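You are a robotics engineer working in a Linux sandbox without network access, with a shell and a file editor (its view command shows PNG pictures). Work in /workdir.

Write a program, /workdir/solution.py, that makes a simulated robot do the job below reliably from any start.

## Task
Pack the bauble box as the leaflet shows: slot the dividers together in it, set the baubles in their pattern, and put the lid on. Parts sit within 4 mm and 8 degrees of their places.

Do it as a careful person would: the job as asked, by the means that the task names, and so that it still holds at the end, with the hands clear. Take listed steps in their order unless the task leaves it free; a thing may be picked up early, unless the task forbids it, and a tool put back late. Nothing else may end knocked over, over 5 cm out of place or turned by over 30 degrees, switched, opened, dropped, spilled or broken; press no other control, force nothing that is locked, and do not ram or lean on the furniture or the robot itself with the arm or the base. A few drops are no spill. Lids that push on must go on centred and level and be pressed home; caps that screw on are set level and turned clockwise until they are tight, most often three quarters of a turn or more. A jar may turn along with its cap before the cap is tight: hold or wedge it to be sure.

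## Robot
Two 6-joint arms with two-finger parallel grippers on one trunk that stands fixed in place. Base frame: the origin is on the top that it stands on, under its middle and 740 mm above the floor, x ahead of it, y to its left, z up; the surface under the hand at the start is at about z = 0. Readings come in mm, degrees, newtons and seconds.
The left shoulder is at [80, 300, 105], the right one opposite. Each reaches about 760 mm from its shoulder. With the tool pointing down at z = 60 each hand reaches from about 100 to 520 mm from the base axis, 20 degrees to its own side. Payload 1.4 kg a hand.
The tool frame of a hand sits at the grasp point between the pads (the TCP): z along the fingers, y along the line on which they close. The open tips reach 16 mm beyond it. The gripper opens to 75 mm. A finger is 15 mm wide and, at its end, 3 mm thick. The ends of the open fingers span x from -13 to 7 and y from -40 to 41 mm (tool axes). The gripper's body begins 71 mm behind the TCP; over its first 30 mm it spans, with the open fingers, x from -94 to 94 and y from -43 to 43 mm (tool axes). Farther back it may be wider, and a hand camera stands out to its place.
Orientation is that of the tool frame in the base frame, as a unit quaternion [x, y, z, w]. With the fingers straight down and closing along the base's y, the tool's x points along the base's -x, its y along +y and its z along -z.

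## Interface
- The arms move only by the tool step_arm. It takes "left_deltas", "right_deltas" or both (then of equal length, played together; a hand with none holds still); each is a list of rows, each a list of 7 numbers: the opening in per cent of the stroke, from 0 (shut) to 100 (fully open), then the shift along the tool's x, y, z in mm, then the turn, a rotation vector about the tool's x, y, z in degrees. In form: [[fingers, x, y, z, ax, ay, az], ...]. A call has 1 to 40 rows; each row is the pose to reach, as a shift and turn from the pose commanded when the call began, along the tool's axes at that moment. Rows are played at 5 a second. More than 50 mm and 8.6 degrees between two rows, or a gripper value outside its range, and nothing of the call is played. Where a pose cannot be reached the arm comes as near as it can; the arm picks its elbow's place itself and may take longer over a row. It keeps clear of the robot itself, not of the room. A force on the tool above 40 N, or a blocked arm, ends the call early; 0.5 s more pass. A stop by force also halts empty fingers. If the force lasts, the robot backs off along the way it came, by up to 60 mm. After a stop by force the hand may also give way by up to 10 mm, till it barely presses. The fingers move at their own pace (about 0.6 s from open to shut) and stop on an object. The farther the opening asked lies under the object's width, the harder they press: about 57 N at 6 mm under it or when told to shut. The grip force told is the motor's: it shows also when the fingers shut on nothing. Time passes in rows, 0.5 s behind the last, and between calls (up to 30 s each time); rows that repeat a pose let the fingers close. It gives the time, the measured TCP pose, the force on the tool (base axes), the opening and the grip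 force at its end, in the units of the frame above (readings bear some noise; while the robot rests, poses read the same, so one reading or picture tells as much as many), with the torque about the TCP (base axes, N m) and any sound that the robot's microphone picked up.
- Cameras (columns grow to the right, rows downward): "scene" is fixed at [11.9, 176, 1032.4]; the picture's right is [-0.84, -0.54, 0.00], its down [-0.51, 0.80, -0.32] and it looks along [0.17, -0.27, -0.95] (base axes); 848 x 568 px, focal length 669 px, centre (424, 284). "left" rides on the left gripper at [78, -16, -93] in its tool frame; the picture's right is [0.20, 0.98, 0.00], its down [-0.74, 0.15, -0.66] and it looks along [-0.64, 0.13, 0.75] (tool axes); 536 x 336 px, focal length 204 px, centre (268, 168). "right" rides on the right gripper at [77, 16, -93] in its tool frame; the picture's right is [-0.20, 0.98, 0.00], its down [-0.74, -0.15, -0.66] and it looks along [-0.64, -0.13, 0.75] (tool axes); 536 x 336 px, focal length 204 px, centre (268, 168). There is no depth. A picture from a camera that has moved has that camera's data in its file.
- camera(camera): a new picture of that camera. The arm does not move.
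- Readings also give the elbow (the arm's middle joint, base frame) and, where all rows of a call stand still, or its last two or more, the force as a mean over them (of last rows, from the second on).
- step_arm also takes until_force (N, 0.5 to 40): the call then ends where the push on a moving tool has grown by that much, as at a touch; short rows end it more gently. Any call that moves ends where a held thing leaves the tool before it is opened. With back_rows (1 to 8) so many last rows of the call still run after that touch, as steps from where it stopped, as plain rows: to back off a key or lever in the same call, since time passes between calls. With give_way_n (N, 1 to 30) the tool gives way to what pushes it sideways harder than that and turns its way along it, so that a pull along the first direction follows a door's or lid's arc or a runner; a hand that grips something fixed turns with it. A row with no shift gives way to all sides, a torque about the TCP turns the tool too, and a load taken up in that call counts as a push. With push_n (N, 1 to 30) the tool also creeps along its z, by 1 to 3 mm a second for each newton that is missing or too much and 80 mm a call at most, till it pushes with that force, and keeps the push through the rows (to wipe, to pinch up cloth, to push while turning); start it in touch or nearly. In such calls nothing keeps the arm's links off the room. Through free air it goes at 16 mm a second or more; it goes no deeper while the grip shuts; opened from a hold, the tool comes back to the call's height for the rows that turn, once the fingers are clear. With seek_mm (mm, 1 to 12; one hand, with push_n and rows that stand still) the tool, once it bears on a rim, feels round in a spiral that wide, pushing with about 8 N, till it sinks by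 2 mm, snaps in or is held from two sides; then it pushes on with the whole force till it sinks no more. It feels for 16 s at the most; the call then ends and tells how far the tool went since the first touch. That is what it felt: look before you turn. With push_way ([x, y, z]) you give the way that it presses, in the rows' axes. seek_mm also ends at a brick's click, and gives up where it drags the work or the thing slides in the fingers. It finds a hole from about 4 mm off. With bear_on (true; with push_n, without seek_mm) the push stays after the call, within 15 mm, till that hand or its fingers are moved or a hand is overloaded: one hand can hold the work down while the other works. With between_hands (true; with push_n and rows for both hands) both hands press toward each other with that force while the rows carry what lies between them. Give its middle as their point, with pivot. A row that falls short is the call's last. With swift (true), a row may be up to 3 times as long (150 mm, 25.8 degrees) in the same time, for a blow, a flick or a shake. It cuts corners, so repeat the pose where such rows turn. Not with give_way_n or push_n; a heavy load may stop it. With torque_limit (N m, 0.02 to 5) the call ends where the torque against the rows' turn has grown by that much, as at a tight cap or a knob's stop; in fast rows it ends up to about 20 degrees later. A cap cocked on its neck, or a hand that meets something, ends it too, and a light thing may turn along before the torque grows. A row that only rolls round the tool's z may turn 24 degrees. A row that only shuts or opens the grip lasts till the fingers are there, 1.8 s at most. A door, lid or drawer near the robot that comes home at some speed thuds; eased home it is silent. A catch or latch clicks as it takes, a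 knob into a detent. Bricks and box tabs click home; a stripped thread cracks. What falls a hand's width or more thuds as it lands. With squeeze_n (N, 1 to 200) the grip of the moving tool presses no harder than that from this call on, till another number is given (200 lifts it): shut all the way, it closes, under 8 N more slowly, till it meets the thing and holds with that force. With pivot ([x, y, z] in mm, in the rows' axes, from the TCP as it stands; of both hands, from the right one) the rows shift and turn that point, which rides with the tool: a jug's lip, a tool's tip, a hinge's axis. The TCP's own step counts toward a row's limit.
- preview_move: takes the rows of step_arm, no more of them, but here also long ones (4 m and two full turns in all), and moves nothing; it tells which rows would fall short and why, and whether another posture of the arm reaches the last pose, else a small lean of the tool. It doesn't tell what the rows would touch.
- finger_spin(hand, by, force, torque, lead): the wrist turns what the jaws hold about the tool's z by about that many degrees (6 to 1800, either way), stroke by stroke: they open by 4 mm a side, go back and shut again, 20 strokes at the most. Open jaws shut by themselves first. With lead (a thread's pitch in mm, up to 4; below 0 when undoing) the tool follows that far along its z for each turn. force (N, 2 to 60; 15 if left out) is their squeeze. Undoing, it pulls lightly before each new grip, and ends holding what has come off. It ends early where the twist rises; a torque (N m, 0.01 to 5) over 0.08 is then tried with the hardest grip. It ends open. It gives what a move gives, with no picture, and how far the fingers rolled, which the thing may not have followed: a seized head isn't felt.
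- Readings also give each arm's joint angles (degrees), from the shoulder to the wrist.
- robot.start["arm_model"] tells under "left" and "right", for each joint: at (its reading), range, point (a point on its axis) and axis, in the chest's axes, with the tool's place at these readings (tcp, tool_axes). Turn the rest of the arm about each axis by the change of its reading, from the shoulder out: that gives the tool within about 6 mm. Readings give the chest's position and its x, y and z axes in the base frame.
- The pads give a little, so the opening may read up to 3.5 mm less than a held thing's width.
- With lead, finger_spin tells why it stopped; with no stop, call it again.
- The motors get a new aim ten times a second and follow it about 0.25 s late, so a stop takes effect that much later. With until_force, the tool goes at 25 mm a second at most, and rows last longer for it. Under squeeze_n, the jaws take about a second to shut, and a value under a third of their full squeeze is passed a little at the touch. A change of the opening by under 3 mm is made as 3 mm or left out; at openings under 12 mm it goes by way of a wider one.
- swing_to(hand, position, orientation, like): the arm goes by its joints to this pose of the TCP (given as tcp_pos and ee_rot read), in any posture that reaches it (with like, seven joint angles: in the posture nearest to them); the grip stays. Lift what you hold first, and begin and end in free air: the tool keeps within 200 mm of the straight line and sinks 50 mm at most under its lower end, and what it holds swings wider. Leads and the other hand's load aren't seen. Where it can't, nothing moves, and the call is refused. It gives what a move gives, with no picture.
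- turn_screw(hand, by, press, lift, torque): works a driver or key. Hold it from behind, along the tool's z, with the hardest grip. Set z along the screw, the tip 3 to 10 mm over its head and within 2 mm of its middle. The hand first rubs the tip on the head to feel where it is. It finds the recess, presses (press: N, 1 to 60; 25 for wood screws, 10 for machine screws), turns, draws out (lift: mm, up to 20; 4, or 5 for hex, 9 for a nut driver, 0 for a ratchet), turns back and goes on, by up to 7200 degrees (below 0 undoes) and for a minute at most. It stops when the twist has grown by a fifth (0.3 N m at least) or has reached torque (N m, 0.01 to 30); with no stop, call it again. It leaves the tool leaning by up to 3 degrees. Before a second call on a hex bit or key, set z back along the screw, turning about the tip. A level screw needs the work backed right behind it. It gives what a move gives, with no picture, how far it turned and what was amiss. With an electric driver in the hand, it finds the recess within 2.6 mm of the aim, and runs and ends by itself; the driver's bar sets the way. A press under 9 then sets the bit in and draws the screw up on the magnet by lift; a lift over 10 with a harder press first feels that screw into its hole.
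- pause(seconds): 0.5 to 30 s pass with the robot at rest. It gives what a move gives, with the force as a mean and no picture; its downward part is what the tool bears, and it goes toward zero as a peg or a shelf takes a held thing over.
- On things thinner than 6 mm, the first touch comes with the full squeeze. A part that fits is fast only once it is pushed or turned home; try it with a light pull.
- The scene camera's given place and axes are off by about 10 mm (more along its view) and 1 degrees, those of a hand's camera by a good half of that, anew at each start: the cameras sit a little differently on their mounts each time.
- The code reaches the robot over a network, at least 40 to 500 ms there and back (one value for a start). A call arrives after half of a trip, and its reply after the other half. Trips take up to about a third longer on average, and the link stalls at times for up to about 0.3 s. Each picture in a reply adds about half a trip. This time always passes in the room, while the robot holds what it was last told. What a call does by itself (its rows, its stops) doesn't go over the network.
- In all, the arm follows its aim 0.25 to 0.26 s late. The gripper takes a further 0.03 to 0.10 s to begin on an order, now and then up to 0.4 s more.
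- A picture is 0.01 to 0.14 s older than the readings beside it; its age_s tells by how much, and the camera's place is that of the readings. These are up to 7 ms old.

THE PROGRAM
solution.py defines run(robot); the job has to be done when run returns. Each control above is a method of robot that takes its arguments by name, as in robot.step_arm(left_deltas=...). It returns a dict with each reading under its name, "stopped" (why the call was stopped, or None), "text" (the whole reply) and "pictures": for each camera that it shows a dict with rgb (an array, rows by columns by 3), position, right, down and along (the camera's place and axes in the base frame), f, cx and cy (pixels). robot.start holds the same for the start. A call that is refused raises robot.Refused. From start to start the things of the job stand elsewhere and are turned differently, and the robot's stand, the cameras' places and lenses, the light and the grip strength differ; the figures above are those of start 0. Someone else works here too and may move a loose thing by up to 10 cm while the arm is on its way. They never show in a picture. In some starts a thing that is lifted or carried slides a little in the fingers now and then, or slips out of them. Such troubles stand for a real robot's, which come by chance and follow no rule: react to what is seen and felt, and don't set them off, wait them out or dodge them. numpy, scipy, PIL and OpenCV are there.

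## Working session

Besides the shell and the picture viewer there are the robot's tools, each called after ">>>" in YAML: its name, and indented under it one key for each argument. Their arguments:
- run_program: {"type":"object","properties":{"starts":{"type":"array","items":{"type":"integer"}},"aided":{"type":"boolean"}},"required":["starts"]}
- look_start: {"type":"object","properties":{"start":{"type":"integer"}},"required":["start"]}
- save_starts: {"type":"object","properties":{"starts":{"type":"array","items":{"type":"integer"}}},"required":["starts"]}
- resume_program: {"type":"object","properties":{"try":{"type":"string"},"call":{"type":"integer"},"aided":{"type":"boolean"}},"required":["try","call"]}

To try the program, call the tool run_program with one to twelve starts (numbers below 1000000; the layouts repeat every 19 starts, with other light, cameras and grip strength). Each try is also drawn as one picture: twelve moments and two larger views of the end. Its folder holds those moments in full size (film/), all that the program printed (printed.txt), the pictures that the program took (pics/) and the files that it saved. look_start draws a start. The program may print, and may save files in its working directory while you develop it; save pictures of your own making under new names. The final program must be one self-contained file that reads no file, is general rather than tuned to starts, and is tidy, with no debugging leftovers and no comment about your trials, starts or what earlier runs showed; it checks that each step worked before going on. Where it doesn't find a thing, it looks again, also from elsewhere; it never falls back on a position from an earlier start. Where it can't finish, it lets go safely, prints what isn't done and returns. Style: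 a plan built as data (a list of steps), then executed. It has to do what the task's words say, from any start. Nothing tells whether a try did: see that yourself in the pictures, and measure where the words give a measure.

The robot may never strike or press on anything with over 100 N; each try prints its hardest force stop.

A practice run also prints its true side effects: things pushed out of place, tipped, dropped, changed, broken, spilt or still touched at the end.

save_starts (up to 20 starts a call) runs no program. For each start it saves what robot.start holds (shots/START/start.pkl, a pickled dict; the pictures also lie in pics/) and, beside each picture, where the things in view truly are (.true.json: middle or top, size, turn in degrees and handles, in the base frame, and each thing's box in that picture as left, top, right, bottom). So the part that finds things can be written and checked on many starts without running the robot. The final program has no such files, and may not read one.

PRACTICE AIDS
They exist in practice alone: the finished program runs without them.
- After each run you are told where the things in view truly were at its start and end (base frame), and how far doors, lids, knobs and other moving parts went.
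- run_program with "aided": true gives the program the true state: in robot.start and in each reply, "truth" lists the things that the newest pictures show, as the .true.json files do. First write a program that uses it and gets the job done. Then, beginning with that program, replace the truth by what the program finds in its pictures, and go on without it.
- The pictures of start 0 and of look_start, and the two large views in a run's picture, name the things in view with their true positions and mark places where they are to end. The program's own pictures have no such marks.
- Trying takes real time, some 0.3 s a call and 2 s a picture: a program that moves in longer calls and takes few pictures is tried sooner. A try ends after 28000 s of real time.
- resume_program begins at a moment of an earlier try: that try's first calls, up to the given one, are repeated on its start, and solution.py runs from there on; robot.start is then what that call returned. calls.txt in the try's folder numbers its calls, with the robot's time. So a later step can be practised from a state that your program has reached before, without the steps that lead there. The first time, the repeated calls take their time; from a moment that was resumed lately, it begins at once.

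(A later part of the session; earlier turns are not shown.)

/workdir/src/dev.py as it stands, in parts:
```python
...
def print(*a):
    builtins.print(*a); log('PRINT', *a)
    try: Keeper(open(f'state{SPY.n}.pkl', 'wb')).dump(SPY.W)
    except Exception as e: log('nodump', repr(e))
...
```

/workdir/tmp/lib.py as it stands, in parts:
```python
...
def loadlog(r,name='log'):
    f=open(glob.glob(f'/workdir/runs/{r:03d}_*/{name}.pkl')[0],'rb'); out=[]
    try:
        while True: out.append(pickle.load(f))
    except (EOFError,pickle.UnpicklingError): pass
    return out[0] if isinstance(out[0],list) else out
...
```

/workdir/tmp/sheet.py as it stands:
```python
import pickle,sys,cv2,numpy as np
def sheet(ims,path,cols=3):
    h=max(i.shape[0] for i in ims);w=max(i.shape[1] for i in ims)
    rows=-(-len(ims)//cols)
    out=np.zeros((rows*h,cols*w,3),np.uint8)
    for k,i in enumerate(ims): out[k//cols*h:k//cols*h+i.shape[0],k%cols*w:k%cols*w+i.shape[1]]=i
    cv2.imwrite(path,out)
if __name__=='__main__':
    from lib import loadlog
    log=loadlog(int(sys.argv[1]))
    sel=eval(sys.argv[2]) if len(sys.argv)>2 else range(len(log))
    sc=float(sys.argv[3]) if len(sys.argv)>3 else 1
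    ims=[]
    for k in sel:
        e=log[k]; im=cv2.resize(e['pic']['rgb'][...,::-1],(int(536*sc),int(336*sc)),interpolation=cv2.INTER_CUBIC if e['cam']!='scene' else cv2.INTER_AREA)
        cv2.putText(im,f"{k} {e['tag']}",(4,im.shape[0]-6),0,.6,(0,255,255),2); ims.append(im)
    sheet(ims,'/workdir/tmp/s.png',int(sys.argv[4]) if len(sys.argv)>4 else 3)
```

```bash
cd /workdir && grep -h " ! " runs/022_*/dev.txt runs/021_start*/dev.txt | grep -v "head pan" | cut -c1-420; grep -B3 -A3 "no way" runs/022_start29/dev.txt | cut -c1-200
```

```text
 455.7 #273 p68    ! stopped in row 5 (left hand): the held thing left the tool; the commanded pose is now the measured one heard: thud stopped in row 5 (left hand): the held thing left the tool; the commanded pose is now the measured one
  65.7 #22 p8    ! None right hand out of reach, approached as far as the arm can: row 14 (row 14: the arm would meet the other arm; short by 8.0 mm and 2.0 degrees)
 149.1 #50 p17    ! None right hand out of reach, approached as far as the arm can: row 4 (row 4: the arm would meet the other arm; short by 4.0 mm and 1.0 degrees)
 248.2 #144 p38    ! None left hand out of reach, approached as far as the arm can: row 6 (row 6: the arm would meet the other arm; short by 3.0 mm and 0.0 degrees) the left forearm leant on something, up to 6 N
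 849.9 #464 p132    ! None the right forearm leant on something, up to 16 N
  65.7 #22 p8 known the gold bauble [ 306.2 -187.8   29.9] | est-true [ 2.2 -3.8 -0.1] tilt 0/0
  65.7 #22 p8 known the red bauble [ 243.7 -188.    29.9] | est-true [ 1.7 -4.  -0.1] tilt 0/0
  65.7 #22 p8 leaflet 449.7821058948587 left edge 697.0
  65.7 #22 p8 PRINT it found no way there; nothing moved
 126.9 #44 p16     box not seen
 137.0 #47 p17     box not seen
 149.1 #50 p17    ! None right hand out of reach, approached as far as the arm can: row 4 (row 4: the arm would meet the other arm; short by 4.0 mm and 1.0 degrees)
```

```bash
cd /workdir && grep -B12 -A1 "PRINT green" runs/022_start20/dev.txt | cut -c1-220;  sed -n '/STEP red bauble in the third corner None/,$p' runs/022_start20/dev.txt | cut -c1-200 | head -24; grep -n "from_upper_arm" -A16 src/kin.py | head -40
```

```text
 195.4 #98 p27       press [283.8 133.1  39.9] after [284.1 132.6  40.7]
 195.4 #98 p27   slide_home True
 195.4 #99 p28     held open 1.6 [19.9  0.  30. ] | est-true [ 0.6 -0.   0.7] tilt 0/0 dyaw 0.5 fit None sup 0.06 [0 0 8 0 0 0]
 195.4 #99 p28     stays True
 203.4 #103 p29   sits True  SLOT| est-true [-0.5  0.3  0. ] tilt 0/0 dyaw -0.0
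 203.4 #103 p29 STEP green divider in the first notches None
 206.9 #105 p30     refit True [ 466.5 -107.4    6. ] | est-true [ 1.5 -0.4  0. ] tilt 0/0 dyaw -0.2 
 206.9 #105 p30   inspect the green divider True [ 466.5 -107.4    6. ] | est-true [ 1.5 -0.4  0. ] tilt 0/0 dyaw -0.2
 212.1 #107 p31     refit False [ 466.5 -107.4    6. ] | est-true [ 1.5 -0.4  0. ] tilt 0/0 dyaw -0.2 
 220.8 #113 p31      down [-1.4  1.5 -6.3]
 220.8 #113 p31   pick EXC left the green divider cost 20 rel 40 open 30.4 [ 40.   56.9  46.1  51.3  58.7 -44.1]
 220.8 #113 p31 STEP green divider in the second notches EXC
 220.8 #113 p31 PRINT green divider in the second notches: the fingers don't get down to the green divider
 228.0 #115 p31   recover None
 608.7 #336 p78 STEP red bauble in the third corner None
 612.2 #338 p79     refit True [ 293.7 -163.1   30.1] | est-true [-1.3  0.9  0.1] tilt 0/0 raw 0 ev 2.99 True 1.0 0.98 0.97
 612.2 #338 p79   inspect the red bauble True [ 293.7 -163.1   30.1] | est-true [-1.3  0.9  0.1] tilt 0/0
 621.0 #341 p80     refit True [ 298.  -166.    29.7] | est-true [ 3.  -2.  -0.3] tilt 0/0 raw 0 ev 4.37 True 1.0 0.88 0.88
 627.5 #345 p80      down [ 0.9 -1.1  1.5]
 630.1 #348 p81     held open 7.7 [13.6  0.2 34.6] | est-true [0.5 1.  0.8] tilt 0/1 
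 633.0 #349 p81   pick None left the red bauble cost 3 rel 26 open 7.7 [63.7 47.3 39.5 68.2 90.4  3.7]
 636.1 #351 p82     held open 7.7 [12.9  0.2 34.2] | est-true [0.2 0.1 0.1] tilt 0/1 
 636.1 #351 p82     box [299.7 146.9   2.3] yaw 42.5 tilt 0.9 lanes 1.2 ([302.0, 147.0, 27.0], -138.0)
 636.1 #351 p82   over True [ 27.2   0.9 105.6  49.   89.1  -0.2]
 643.9 #356 p82      down [ 0.   0.3 -0.6]
 657.2 #364 p85   sits False (np.float64(33.86487264084757), np.float64(1.4415317903384708)) SLOT| est-true [-4.6 -0.5  0. ] tilt 0/20
 657.2 #364 p85 STEP red bauble in the fourth corner EXC
 657.2 #364 p85 PRINT red bauble in the fourth corner: the red bauble in the fourth corner doesn't sit right
 660.9 #365 p85   recover None
 663.9 #367 p86     refit True [371.4 143.6  22.4] | est-true [-0.5 -0.5  0.2] tilt 22/20 raw 22 ev 2.82 True 1.0 0.88 0.81
 663.9 #367 p86   inspect the red bauble True [371.4 143.6  22.4] | est-true [-0.5 -0.5  0.2] tilt 22/20
 663.9 #367 p86   relay False
 663.9 #367 p86 STEP red bauble in the fourth corner EXC
 663.9 #367 p86 PRINT red bauble in the fourth corner: no hand can take the red bauble to its place
 670.1 #368 p86   recover None
 673.2 #370 p87     refit True [371.5 143.8  22.4] | est-true [-0.4 -0.3  0.2] tilt 22/20 raw 22 ev 6.22 True 1.0 0.97 0.8
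 673.2 #370 p87   inspect the red bauble True [371.5 143.8  22.4] | est-true [-0.4 -0.3  0.2] tilt 22/20
 673.2 #370 p87   relay False
166:    def from_upper_arm(self, q, balls, ahead):
167-        """Least gap of balls (x, y, z, radius) in the tool frame to a line so far ahead of the upper arm's axis."""
168-        shoulder, _, _, tool = self.links(q)
169-        upper = frame(self.stand[:3, :3] @ rz(self.sign * q[..., 0]) @ ry(q[..., 1]), shoulder)
170-        x, y, z = np.moveaxis(apply(inverse(upper) @ tool, balls[:, :3]), -1, 0)
171-        return (np.sqrt((x - ahead) ** 2 + y ** 2 + (z - np.clip(z, 10.0, self.UPPER)) ** 2) - balls[:, 3]).min(axis=-1)
```

```bash
cd /workdir/tmp && cat > t66.py <<'E'
from lib import *
run,a,b=map(int,sys.argv[1:4])
M=loadlog(run,'moves')
for n,name,tag,kw,r in M:
    if a<=n<=b:
        side=kw.get('hand') or ('left' if 'left_deltas' in kw else 'right')
        rows=kw.get(side+'_deltas',[[0]*7])
        print(n,f"{r['t']:.1f}",tag[-18:].ljust(18),side[0],len(rows),np.array(rows[-1]).round(1),'tcp',np.array(r[side+'_tcp_pos']),'F',np.array(r[side+'_force']),r[side+'_opening'], np.delete(r[side+'_joint angles'],2) if len(sys.argv)>4 else '')
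E
python3 t66.py 2220 349 360; python3 sheet.py 2220 "[80,81,82,83,84,85]" 1 3
```

```text
349 633.0 do/pick            l 7 [  0.  -25.4   3.6 -48.2   0.1   0.    0. ] tcp [ 292.9 -171.7  133.8] F [-3.6  6.4 -3.3] 7.7 
350 636.1 do/bring_over      l 11 [   0.   210.4  220.5 -103.9  -15.4    0.9  -28.7] tcp [367.6 141.4 128.7] F [ 0.5 -0.6  2.4] 7.7 
352 638.4 do/come_down       l 4 [ 0.   7.8 -4.9 10.6 -0.3 -1.3  0. ] tcp [364.2 140.8 107.8] F [ 3.7 -1.   1.7] 7.7 
353 639.4 do/come_down       l 1 [ 0.   1.5 -0.1  3.1  0.   0.6  0. ] tcp [363.8 139.7 107.4] F [ 3.5 -0.7  1.5] 7.7 
354 641.3 do/come_down       l 5 [ 0.  17.4 -0.4 31.9 -0.   0.8  0. ] tcp [363.1 138.2  74.3] F [0.4 0.4 1.6] 7.7 
355 642.8 do/come_down       l 3 [ 0.   4.7  1.7  8.9  0.5  0.  -0.1] tcp [363.8 139.2  64.2] F [0.2 0.2 1.7] 7.7 
356 643.9 do/come_down       l 1 [ 0.  -4.4  2.8 -6.4 -0.6 -1.4 -0.2] tcp [364.4 140.5  64.3] F [ 3.  -2.7 -0.6] 7.7 
357 645.5 do                 l 1 [24.   0.3 -1.8  2.3  0.2  0.8  0.2] tcp [364.7 140.2  64. ] F [ 0.3 -0.8 -0.5] 17.6 
358 647.1 do                 l 4 [ 24.  -15.6   0.7 -26.3   0.1  -1.    0. ] tcp [364.6 140.3  87. ] F [-0.5  0.2 -2.4] 17.6 
359 650.3 do/sits            l 11 [ 24.  -27.1 -28.2  14.6   8.7  33.2  61.1] tcp [380.4 101.5  96.8] F [-2.2  2.  -1.5] 17.6 
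```

View /workdir/tmp/s.png

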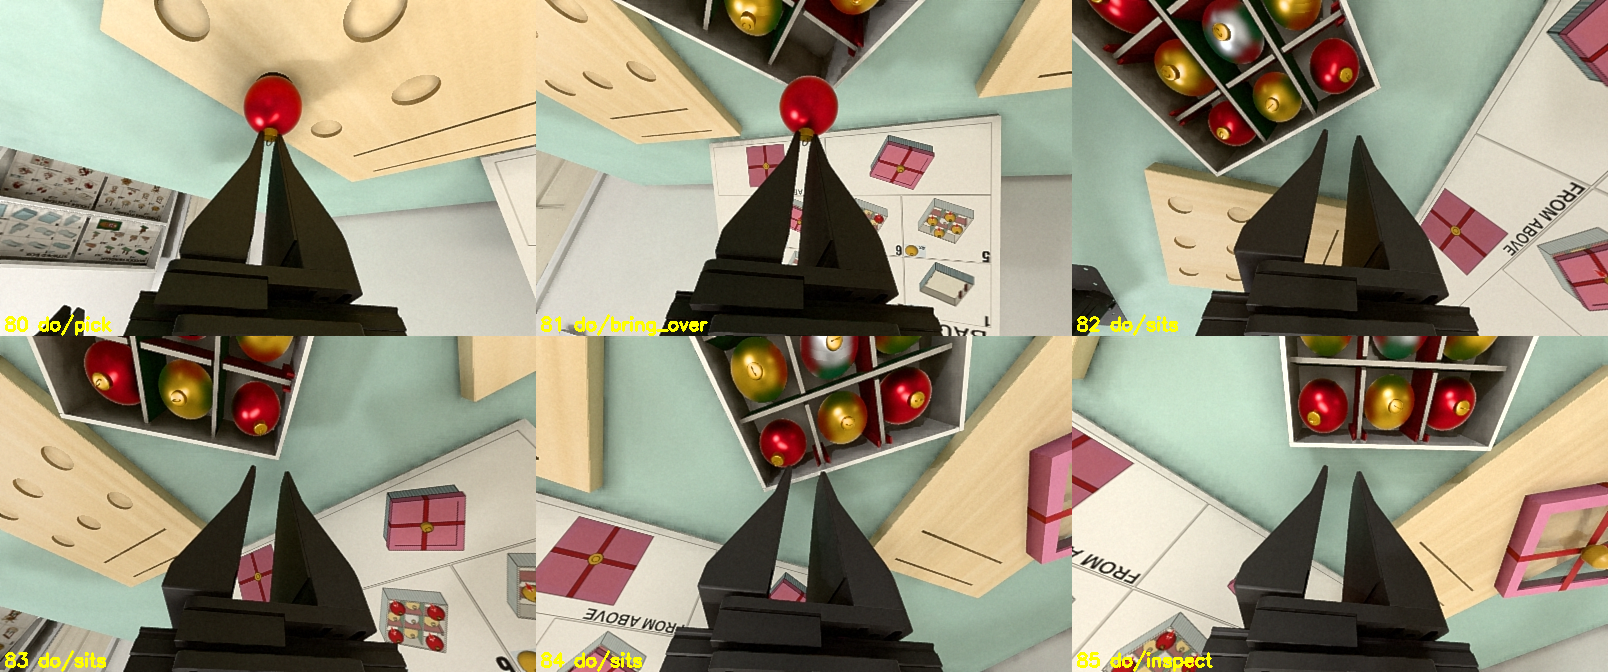

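```bash
cd /workdir && wc -l src/*.py && ls runs | tail -30
```

```text
   240 src/arm.py
   207 src/bauble.py
    85 src/box.py
   115 src/calib.py
   129 src/dev.py
    65 src/divider.py
    41 src/exp.py
   128 src/fit.py
   187 src/hands.py
   190 src/job.py
   171 src/kin.py
    35 src/lid.py
    39 src/plan.py
    23 src/probe.py
    47 src/solids.py
   300 src/things.py
    26 src/tips.py
   127 src/view.py
   322 src/world.py
  2477 total
022_start37
2102_l
2103_l
2104_l
2105_l
2106_l
2107_l
2109_l
2111_l
2219_l
2220_l
2225_l
2227_l
2229_l
2231_l
2232_l
2233_l
2234_l
2235_l
2236_l
2237_l
720_start3
820_start2
909_start5
910_start13
911_start0
912_start0
913_start5
916_start5
920_start11
```

```bash
cd /workdir && cat src/arm.py src/plan.py
```

```text
class Failure(Exception):
    """A step didn't work out; it may be tried again."""


class Arm:
    """One arm, moved in true joint angles: the calibration and the joints' friction are allowed for."""

    JOINT_PACE = np.array([7.0, 7.0, 8.0, 8.0, 8.0, 8.0])
    STIFFNESS = np.array([80.0, 80.0, 80.0, 40.0, 20.0, 20.0])
    IN_THE_OPEN = np.array([20.0, -12.0, 98.0, 72.0, 90.0])
    GUARDED = np.array([[41, 13, -145, 31], [-40, 0, -119, 56], [-9, -32, -85, 22], [-19, 22, -98, 36]], float)
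    BOWS = sorted(itertools.product((-10, 0, 6, 12, 20, 30, 42), (-40, -26, -14, 0, 5, 14, 26)), key=np.linalg.norm)

    def __init__(self, robot, side):
        self.robot, self.side, self.motors = robot, side, Chain(side)
        self.friction, self.sag = np.array([0.25, 0.65, 0.6, 0.3, 0.4, 0.3]), np.zeros(6)
        self.slack, self.read, self.held, self.fellow = 0.0, None, None, None
        self.take(robot.start)
        self.aim, self.grip = self.motors.tool(self.read), self.opening
        self.given_mount = inverse(self.aim) @ picture_pose(robot.start["pictures"][side])
        self.correct(np.zeros(len(Errors.SPREAD)))

    def errors_for(self, values):
        return Errors(values, self.motors, self.given_mount)

    def correct(self, values):
        self.errors = self.errors_for(values)
        self.chain, self.mount = Chain(self.side, self.errors.stand), self.errors.mount

    def take(self, reply):
        """Keeps the readings of a reply."""
        read = np.delete(reply[f"{self.side}_joint angles"], 2).astype(float)
        finer = self.motors.solve(frame(self.motors.tool(read)[:3, :3], reply[f"{self.side}_tcp_pos"]))
        read = finer if np.abs(finer - read).max() < 0.3 else read
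        if self.read is not None:
            self.slack = self.slack_after(self.slack, read[0] - self.read[0])
        self.read, self.opening = read, float(reply[f"{self.side}_opening"])
        self.force, self.stopped = np.array(reply[f"{self.side}_force"], float), reply.get("stopped")

    @staticmethod
    def slack_after(slack, turn):
        return float(np.clip(slack - turn / Errors.PLAY, -1.0, 1.0))

    def read_for(self, q, slack=0.0):
        """The readings at true joint angles."""
        return q - self.errors.offsets(q - self.errors.offsets(q), slack)

    @property
    def joints(self):
        return self.read + self.errors.offsets(self.read, self.slack)

    @property
    def pose(self):
        return self.chain.tool(self.joints)

    def margin(self, q):
        """How far true joint angles keep from the ends of their ranges."""
        read = self.read_for(q)
        return np.minimum(read - Chain.LOW, Chain.HIGH - read).min(axis=-1)

    def above(self, pose, height):
        """A tool pose raised by a height, and leant out a little if the arm is at the end of its range there.

        Near the arm's foot, fingers that point back are drawn out and straightened on the way.
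        """
        near = np.linalg.norm((pose[..., :3, 3] - self.chain.base)[..., :2], axis=-1) < 150.0
        out = height * near * np.maximum(pose[..., 2, 0], 0.0) / np.maximum(-pose[..., 2, 2], 0.5)
        shift = np.multiply.outer(height, UP) - out[..., None] * unit(pose[..., :3, 2] * [1, 1, 0])
        pose = frame(pose[..., :3, :3] @ ry(-0.3 * out), pose[..., :3, 3] + shift)
        read, pivot = self.read_for(self.chain.solve(pose)), 30.0 * UP
        lean = np.clip(np.maximum(read[..., 3] - 85.0, (36.0 - read[..., 2]) / 4), 0.0, 0.09 * height)
        plane = rz(self.chain.sign * read[..., 0])
        turn = plane @ ry(-lean) @ np.swapaxes(plane, -1, -2) @ pose[..., :3, :3]
        return frame(turn, apply(pose, pivot) - turn @ pivot)

    def balls(self, opening, loaded=True):
        return np.vstack([hand_balls(opening, self.motors.sign)] + ([self.held.balls()] if self.held and loaded else []))

    def clearance(self, q, solids, opening=None, loaded=True):
        """Least gap of hand, load and forearm to the solids and to the arm's own upper part."""
        tool = self.chain.tool(q)
        built = self.motors.solve(tool)
        _, elbow, hinge, _ = self.motors.links(built)
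        balls = self.balls(self.opening if opening is None else opening, loaded)
        hand = (solids.gaps(apply(tool, balls[:, :3])) - balls[:, 3]).min(axis=-1)
        forearm = solids.gaps(np.stack([hinge, (hinge + elbow) / 2, elbow], axis=-2)) - [70.0, 45.0, 45.0]
        own = self.motors.from_upper_arm(built, balls, 0.0) - 30.0
        guarded = self.motors.from_upper_arm(self.read_for(q), self.GUARDED * [1, self.motors.sign, 1, 1], 75.0)
        return np.min([hand, forearm.min(axis=-1), own, guarded], axis=0)

    def solids(self, q=None):
        shoulder, elbow, hinge, tool = self.chain.links(self.joints if q is None else q)
        return [rod(shoulder, elbow, 45), rod(elbow, hinge, 50), rod(hinge, apply(tool, [-44, 0, -110]), 50),
                (tool @ frame(None, [3, 0, -60]), (90, 60, 65), 10.0)]

    def swing(self, q):
        """Goes to joint angles by the robot's own means, which also fixes the commanded pose."""
        read = self.read_for(q)
        aim = self.motors.tool(read)
        self.take(self.robot.swing_to(hand=self.side, position=aim[:3, 3].tolist(), like=np.insert(read, 2, 0).tolist(),
                                      orientation=Rotation.from_matrix(aim[:3, :3]).as_quat().tolist()))
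        self.aim = self.motors.tool(self.read) if self.stopped else aim

    def send(self, aims, **options):
        """Plays motor angles, a row each; false if the robot stopped."""
        poses, last = [], self.motors.solve(self.aim)
        for aim in aims:
            for count in itertools.count(1):
                part = self.motors.tool(np.linspace(last, aim, count + 1))
                steps = np.abs([np.linalg.norm(offset_from(a, b).reshape(2, 3), axis=1) for a, b in zip(part, part[1:])])
                if (steps < [8.5, 49.0]).all():
                    break
            poses, last = poses + list(part[1:]), aim
        while poses:
            steps = np.array([offset_from(self.aim, pose) for pose in poses[:40]])
            count = int(np.argmax(np.r_[np.linalg.norm(steps[:, :3], axis=1) > 165.0, True]))
            rows = np.c_[np.full(count, self.grip / 0.75), steps[:count, 3:], steps[:count, :3]]
            self.take(self.robot.step_arm(**{f"{self.side}_deltas": rows.tolist()}, **options))
            if self.stopped:
                self.aim = self.motors.tool(self.read)
                return False
            self.aim, poses = poses[count - 1], poses[count:]
        return True

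    def follow(self, path, free=True, **options):
        """Follows true joint angles, a row each. In free air it learns how far the joints trail."""
        aims, last, slack, way = [], self.joints, self.slack, np.zeros(6)
        start = last
        for q in path:
            way, slack = np.clip(way + (q - last) / 0.12, -1, 1), self.slack_after(slack, q[0] - last[0])
            aims.append(self.read_for(q, slack) + self.sag + self.friction * way)
            last = q
        done = self.send(aims, **options)
        if done and free:
            short = np.clip(last - self.joints, -0.5, 0.5) * (np.abs(last - start) > 1.0) * (np.abs(way) == 1.0)
            self.friction = np.clip(self.friction + 0.12 * short * way, 0.1, 1.6)
            self.sag = np.clip(self.sag + 0.12 * short, -1.0, 1.0)
        return done

    def line(self, *poses, pace=12.0, free=True, **options):
        """Moves the tool in straight lines through the poses, at about so many mm a row."""
        path, last = [], self.pose
        for number, pose in enumerate(poses, 1):
            turn, shift = rotvec(last[:3, :3].T @ pose[:3, :3]), pose[:3, 3] - last[:3, 3]
            count = int(np.ceil(max(np.linalg.norm(shift), 2.5 * np.linalg.norm(turn), 0.1) / pace))
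            for share in shares(count, number == len(poses)):
                path.append(self.chain.solve(frame(last[:3, :3] @ rot(turn * share), last[:3, 3] + shift * share)))
            last = pose
        if self.margin(np.array(path)).min() < -1.0:
            raise Failure("a straight move is out of reach")
        return self.follow(path, free, **options)

    def settle(self, pose, across=0.9, height=1.3, tries=3):
        """Corrects the tool's place until it is near enough to the pose."""
        for _ in range(tries):
            miss = pose[:3, 3] - self.pose[:3, 3]
            if np.hypot(miss[0], miss[1]) < across and abs(miss[2]) < height:
                return True
            self.follow([self.chain.solve(pose)], False)
        return False

    def bowed(self, start, goal, solids, room=18.0):
        """A way between joint angles, bowed up, back or out as far as the solids ask for, and the room that it spares."""
        share = np.linspace(0, 1, 25)[:, None]
        near = np.minimum(self.clearance(np.array([start, goal]), solids), room)
        wanted = np.minimum(np.minimum(near[0] + 150 * share, near[1] + 150 * (1 - share)), room)[:, 0] - 2.0
        bow = np.sin(np.pi / 2 * np.clip(np.minimum(share, 1 - share) / 0.3, 0, 1))
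        best = None
        for lift, back in self.BOWS:
            path = start + (goal - start) * (share ** 2 * (3 - 2 * share) if lift or back else share)
            path = path + bow * [0, -lift, back, 0, 0, 0]
            path[1:-1] += np.clip(self.read_for(path[1:-1]), Chain.LOW + 1, Chain.HIGH - 1) - self.read_for(path[1:-1])
            spare = (self.clearance(path, solids) - wanted).min()
            if best is None or spare > best[0]:
                best = spare, path
            if spare >= 0:
                break
        return best

    def route(self, goal, solids):
        """A way through the joints to the goal: direct, or else by way of a posture in the open."""
        spare, path = self.bowed(self.joints, goal, solids)
        if spare < -4.0:
            middle = np.r_[self.IN_THE_OPEN, (self.joints[5] + goal[5]) / 2]
            spares, legs = zip(self.bowed(self.joints, middle, solids), self.bowed(middle, goal, solids))
            if min(spares) > spare:
                spare, path = min(spares), np.vstack(legs)
        if spare < -12.0:
            raise Failure("no clear way for the arm")
        return path

    def go(self, goal, solids, **options):
        """Moves through free air to a tool pose or to joint angles."""
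        path = self.route(self.chain.solve(goal) if goal.ndim == 2 else goal, solids)
        tools = self.chain.tool(path)
        steps = np.array([np.linalg.norm(offset_from(a, b).reshape(2, 3), axis=1) for a, b in zip(tools, tools[1:])])
        cost = np.maximum((steps / [7.8, 42.0]).max(axis=1), (np.abs(np.diff(path, axis=0)) / self.JOINT_PACE).max(axis=1))
        run = np.r_[0.0, np.cumsum(cost + 1e-6)]
        stops = run[-1] * shares(int(np.ceil(run[-1])), True)
        if not self.follow(np.column_stack([np.interp(stops, run, joint) for joint in path.T]), **options):
            raise Failure(f"the {self.side} arm stopped: {self.stopped}")
        if np.abs(path[-1] - self.joints).max() > 8.0:
            self.swing(path[-1])

    def set_grip(self, opening, **options):
        """Opens or shuts the fingers while the arm keeps its place, and waits till they rest."""
        self.grip, here = opening, self.read + self.sag
        for _ in range(4):
            before = self.opening
            self.send([here], **options)
            if min(abs(self.opening - before), abs(self.opening - opening) - 1.0) < 0.8:
                break

    def yielding(self, force):
        """How far the motors' aims must lie beyond the joints for the tool to push with a force."""
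        places = self.chain.tool(self.joints + np.vstack([np.zeros(6), 0.01 * np.eye(6)]))[:, :3, 3]
        return np.degrees(np.degrees((places[1:] - places[0]) / 10.0) @ force / self.STIFFNESS)

    def press(self, force, rows=2):
        """Pushes down with about so many newtons, and eases off again."""
        here, beyond = self.read + self.sag, self.yielding(-force * UP)
        done = self.send([here + share * beyond for share in [0.25, 0.5, 0.75] + [1.0] * rows])
        lowest = self.pose
        self.send([self.read + self.sag + share * beyond for share in (0.5 * done, 0.0)])
        return lowest

    def look(self):
        view = View(self.robot.camera(camera=self.side)["pictures"][self.side], self.opening)
        view.pose, view.tool, view.arm, view.state = self.pose @ self.mount, self.pose, self, (self.read, self.slack)
        view.other_joints = self.fellow.joints
        return view


def shares(count, ease):
    """Parts of a way for so many rows; eased, one more row slows down at the end."""
    if not ease:
        return np.arange(1, count + 1) / count
    return np.r_[np.arange(1, count) / count, 1.0 - 0.25 / count, 1.0]


ALL_BELOW = 64.0


def viewpoints(arm, target, solids, distances, rays, leans=(-20, 0, 20)):
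    """Joint angles from which the camera has the target in view, with the way and the distance that it looks."""
    bearing = bearing_of(target - arm.chain.base)
    turn, pitch, lean, distance, ray = grid(range(-120, 121, 20), range(-20, 41, 10), leans, distances, rays)
    axes = hand_turn(bearing + turn, pitch, lean)
    sight = np.c_[-np.sin(np.radians(ray)), 0 * ray, np.cos(np.radians(ray))]
    reach = arm.mount[:3, 3] + distance[:, None] * sight
    q = arm.chain.solve(frame(axes, target - (axes @ reach[..., None])[..., 0]))
    sight = (axes @ sight[..., None])[..., 0]
    keep = (arm.margin(q) > 3.0) & (q[:, 1] > -40.0) & (angle_between(sight, -UP) < 62.0)
    if keep.any():
        keep[keep] = arm.clearance(q[keep], solids) > 8.0
    return q[keep], sight[keep], distance[keep]


def travel(start, q):
    """About how many seconds the way between joint angles takes."""
    turns = np.abs(q - start)
    return np.maximum((turns / Arm.JOINT_PACE).max(axis=-1), (turns[..., 0] + turns[..., 5]) / 10) / 5


def effort(arm, poses, lifts, solids, opening):
    """The cost of working at each tool pose, coming down on it from so far above; infinite where that can't be done."""
    flat, lifts = poses.reshape(-1, 4, 4), np.broadcast_to(lifts, poses.shape[:-2]).ravel()
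    q = np.array([arm.chain.solve(arm.above(flat, share * lifts)) for share in (0.0, 0.12, 0.25, 0.6, 1.0)])
    margin, cost = arm.margin(q).min(axis=0), np.full(len(flat), np.inf)
    keep = (margin > 1.5) & (flat[:, 2, 2] < -0.5) & (np.abs(flat[:, 2, 1]) < 0.5)
    if keep.any():
        gap = arm.clearance(q[::2, keep], solids, opening, loaded=False).min(axis=0)
        strain = np.abs(q[0, keep, 4] - 90) / 15 + np.abs(q[0, keep, 5]) / 60 + 8 * ramp(-q[0, keep, 2], -70, -28) ** 2
        strain += 3 * ramp(np.linalg.norm((flat[keep, :3, 3] - arm.chain.base)[:, :2], axis=1), 400, 560)
        cost[keep] = np.where(gap > 0.0, 8 * ramp(-margin[keep], -10, 0) ** 2 + 20 * ramp(-gap, -7, 0) ** 2 + strain
                              + 12 * np.abs(flat[keep, 2, 1]), np.inf)
    return cost.reshape(poses.shape[:-2])
```

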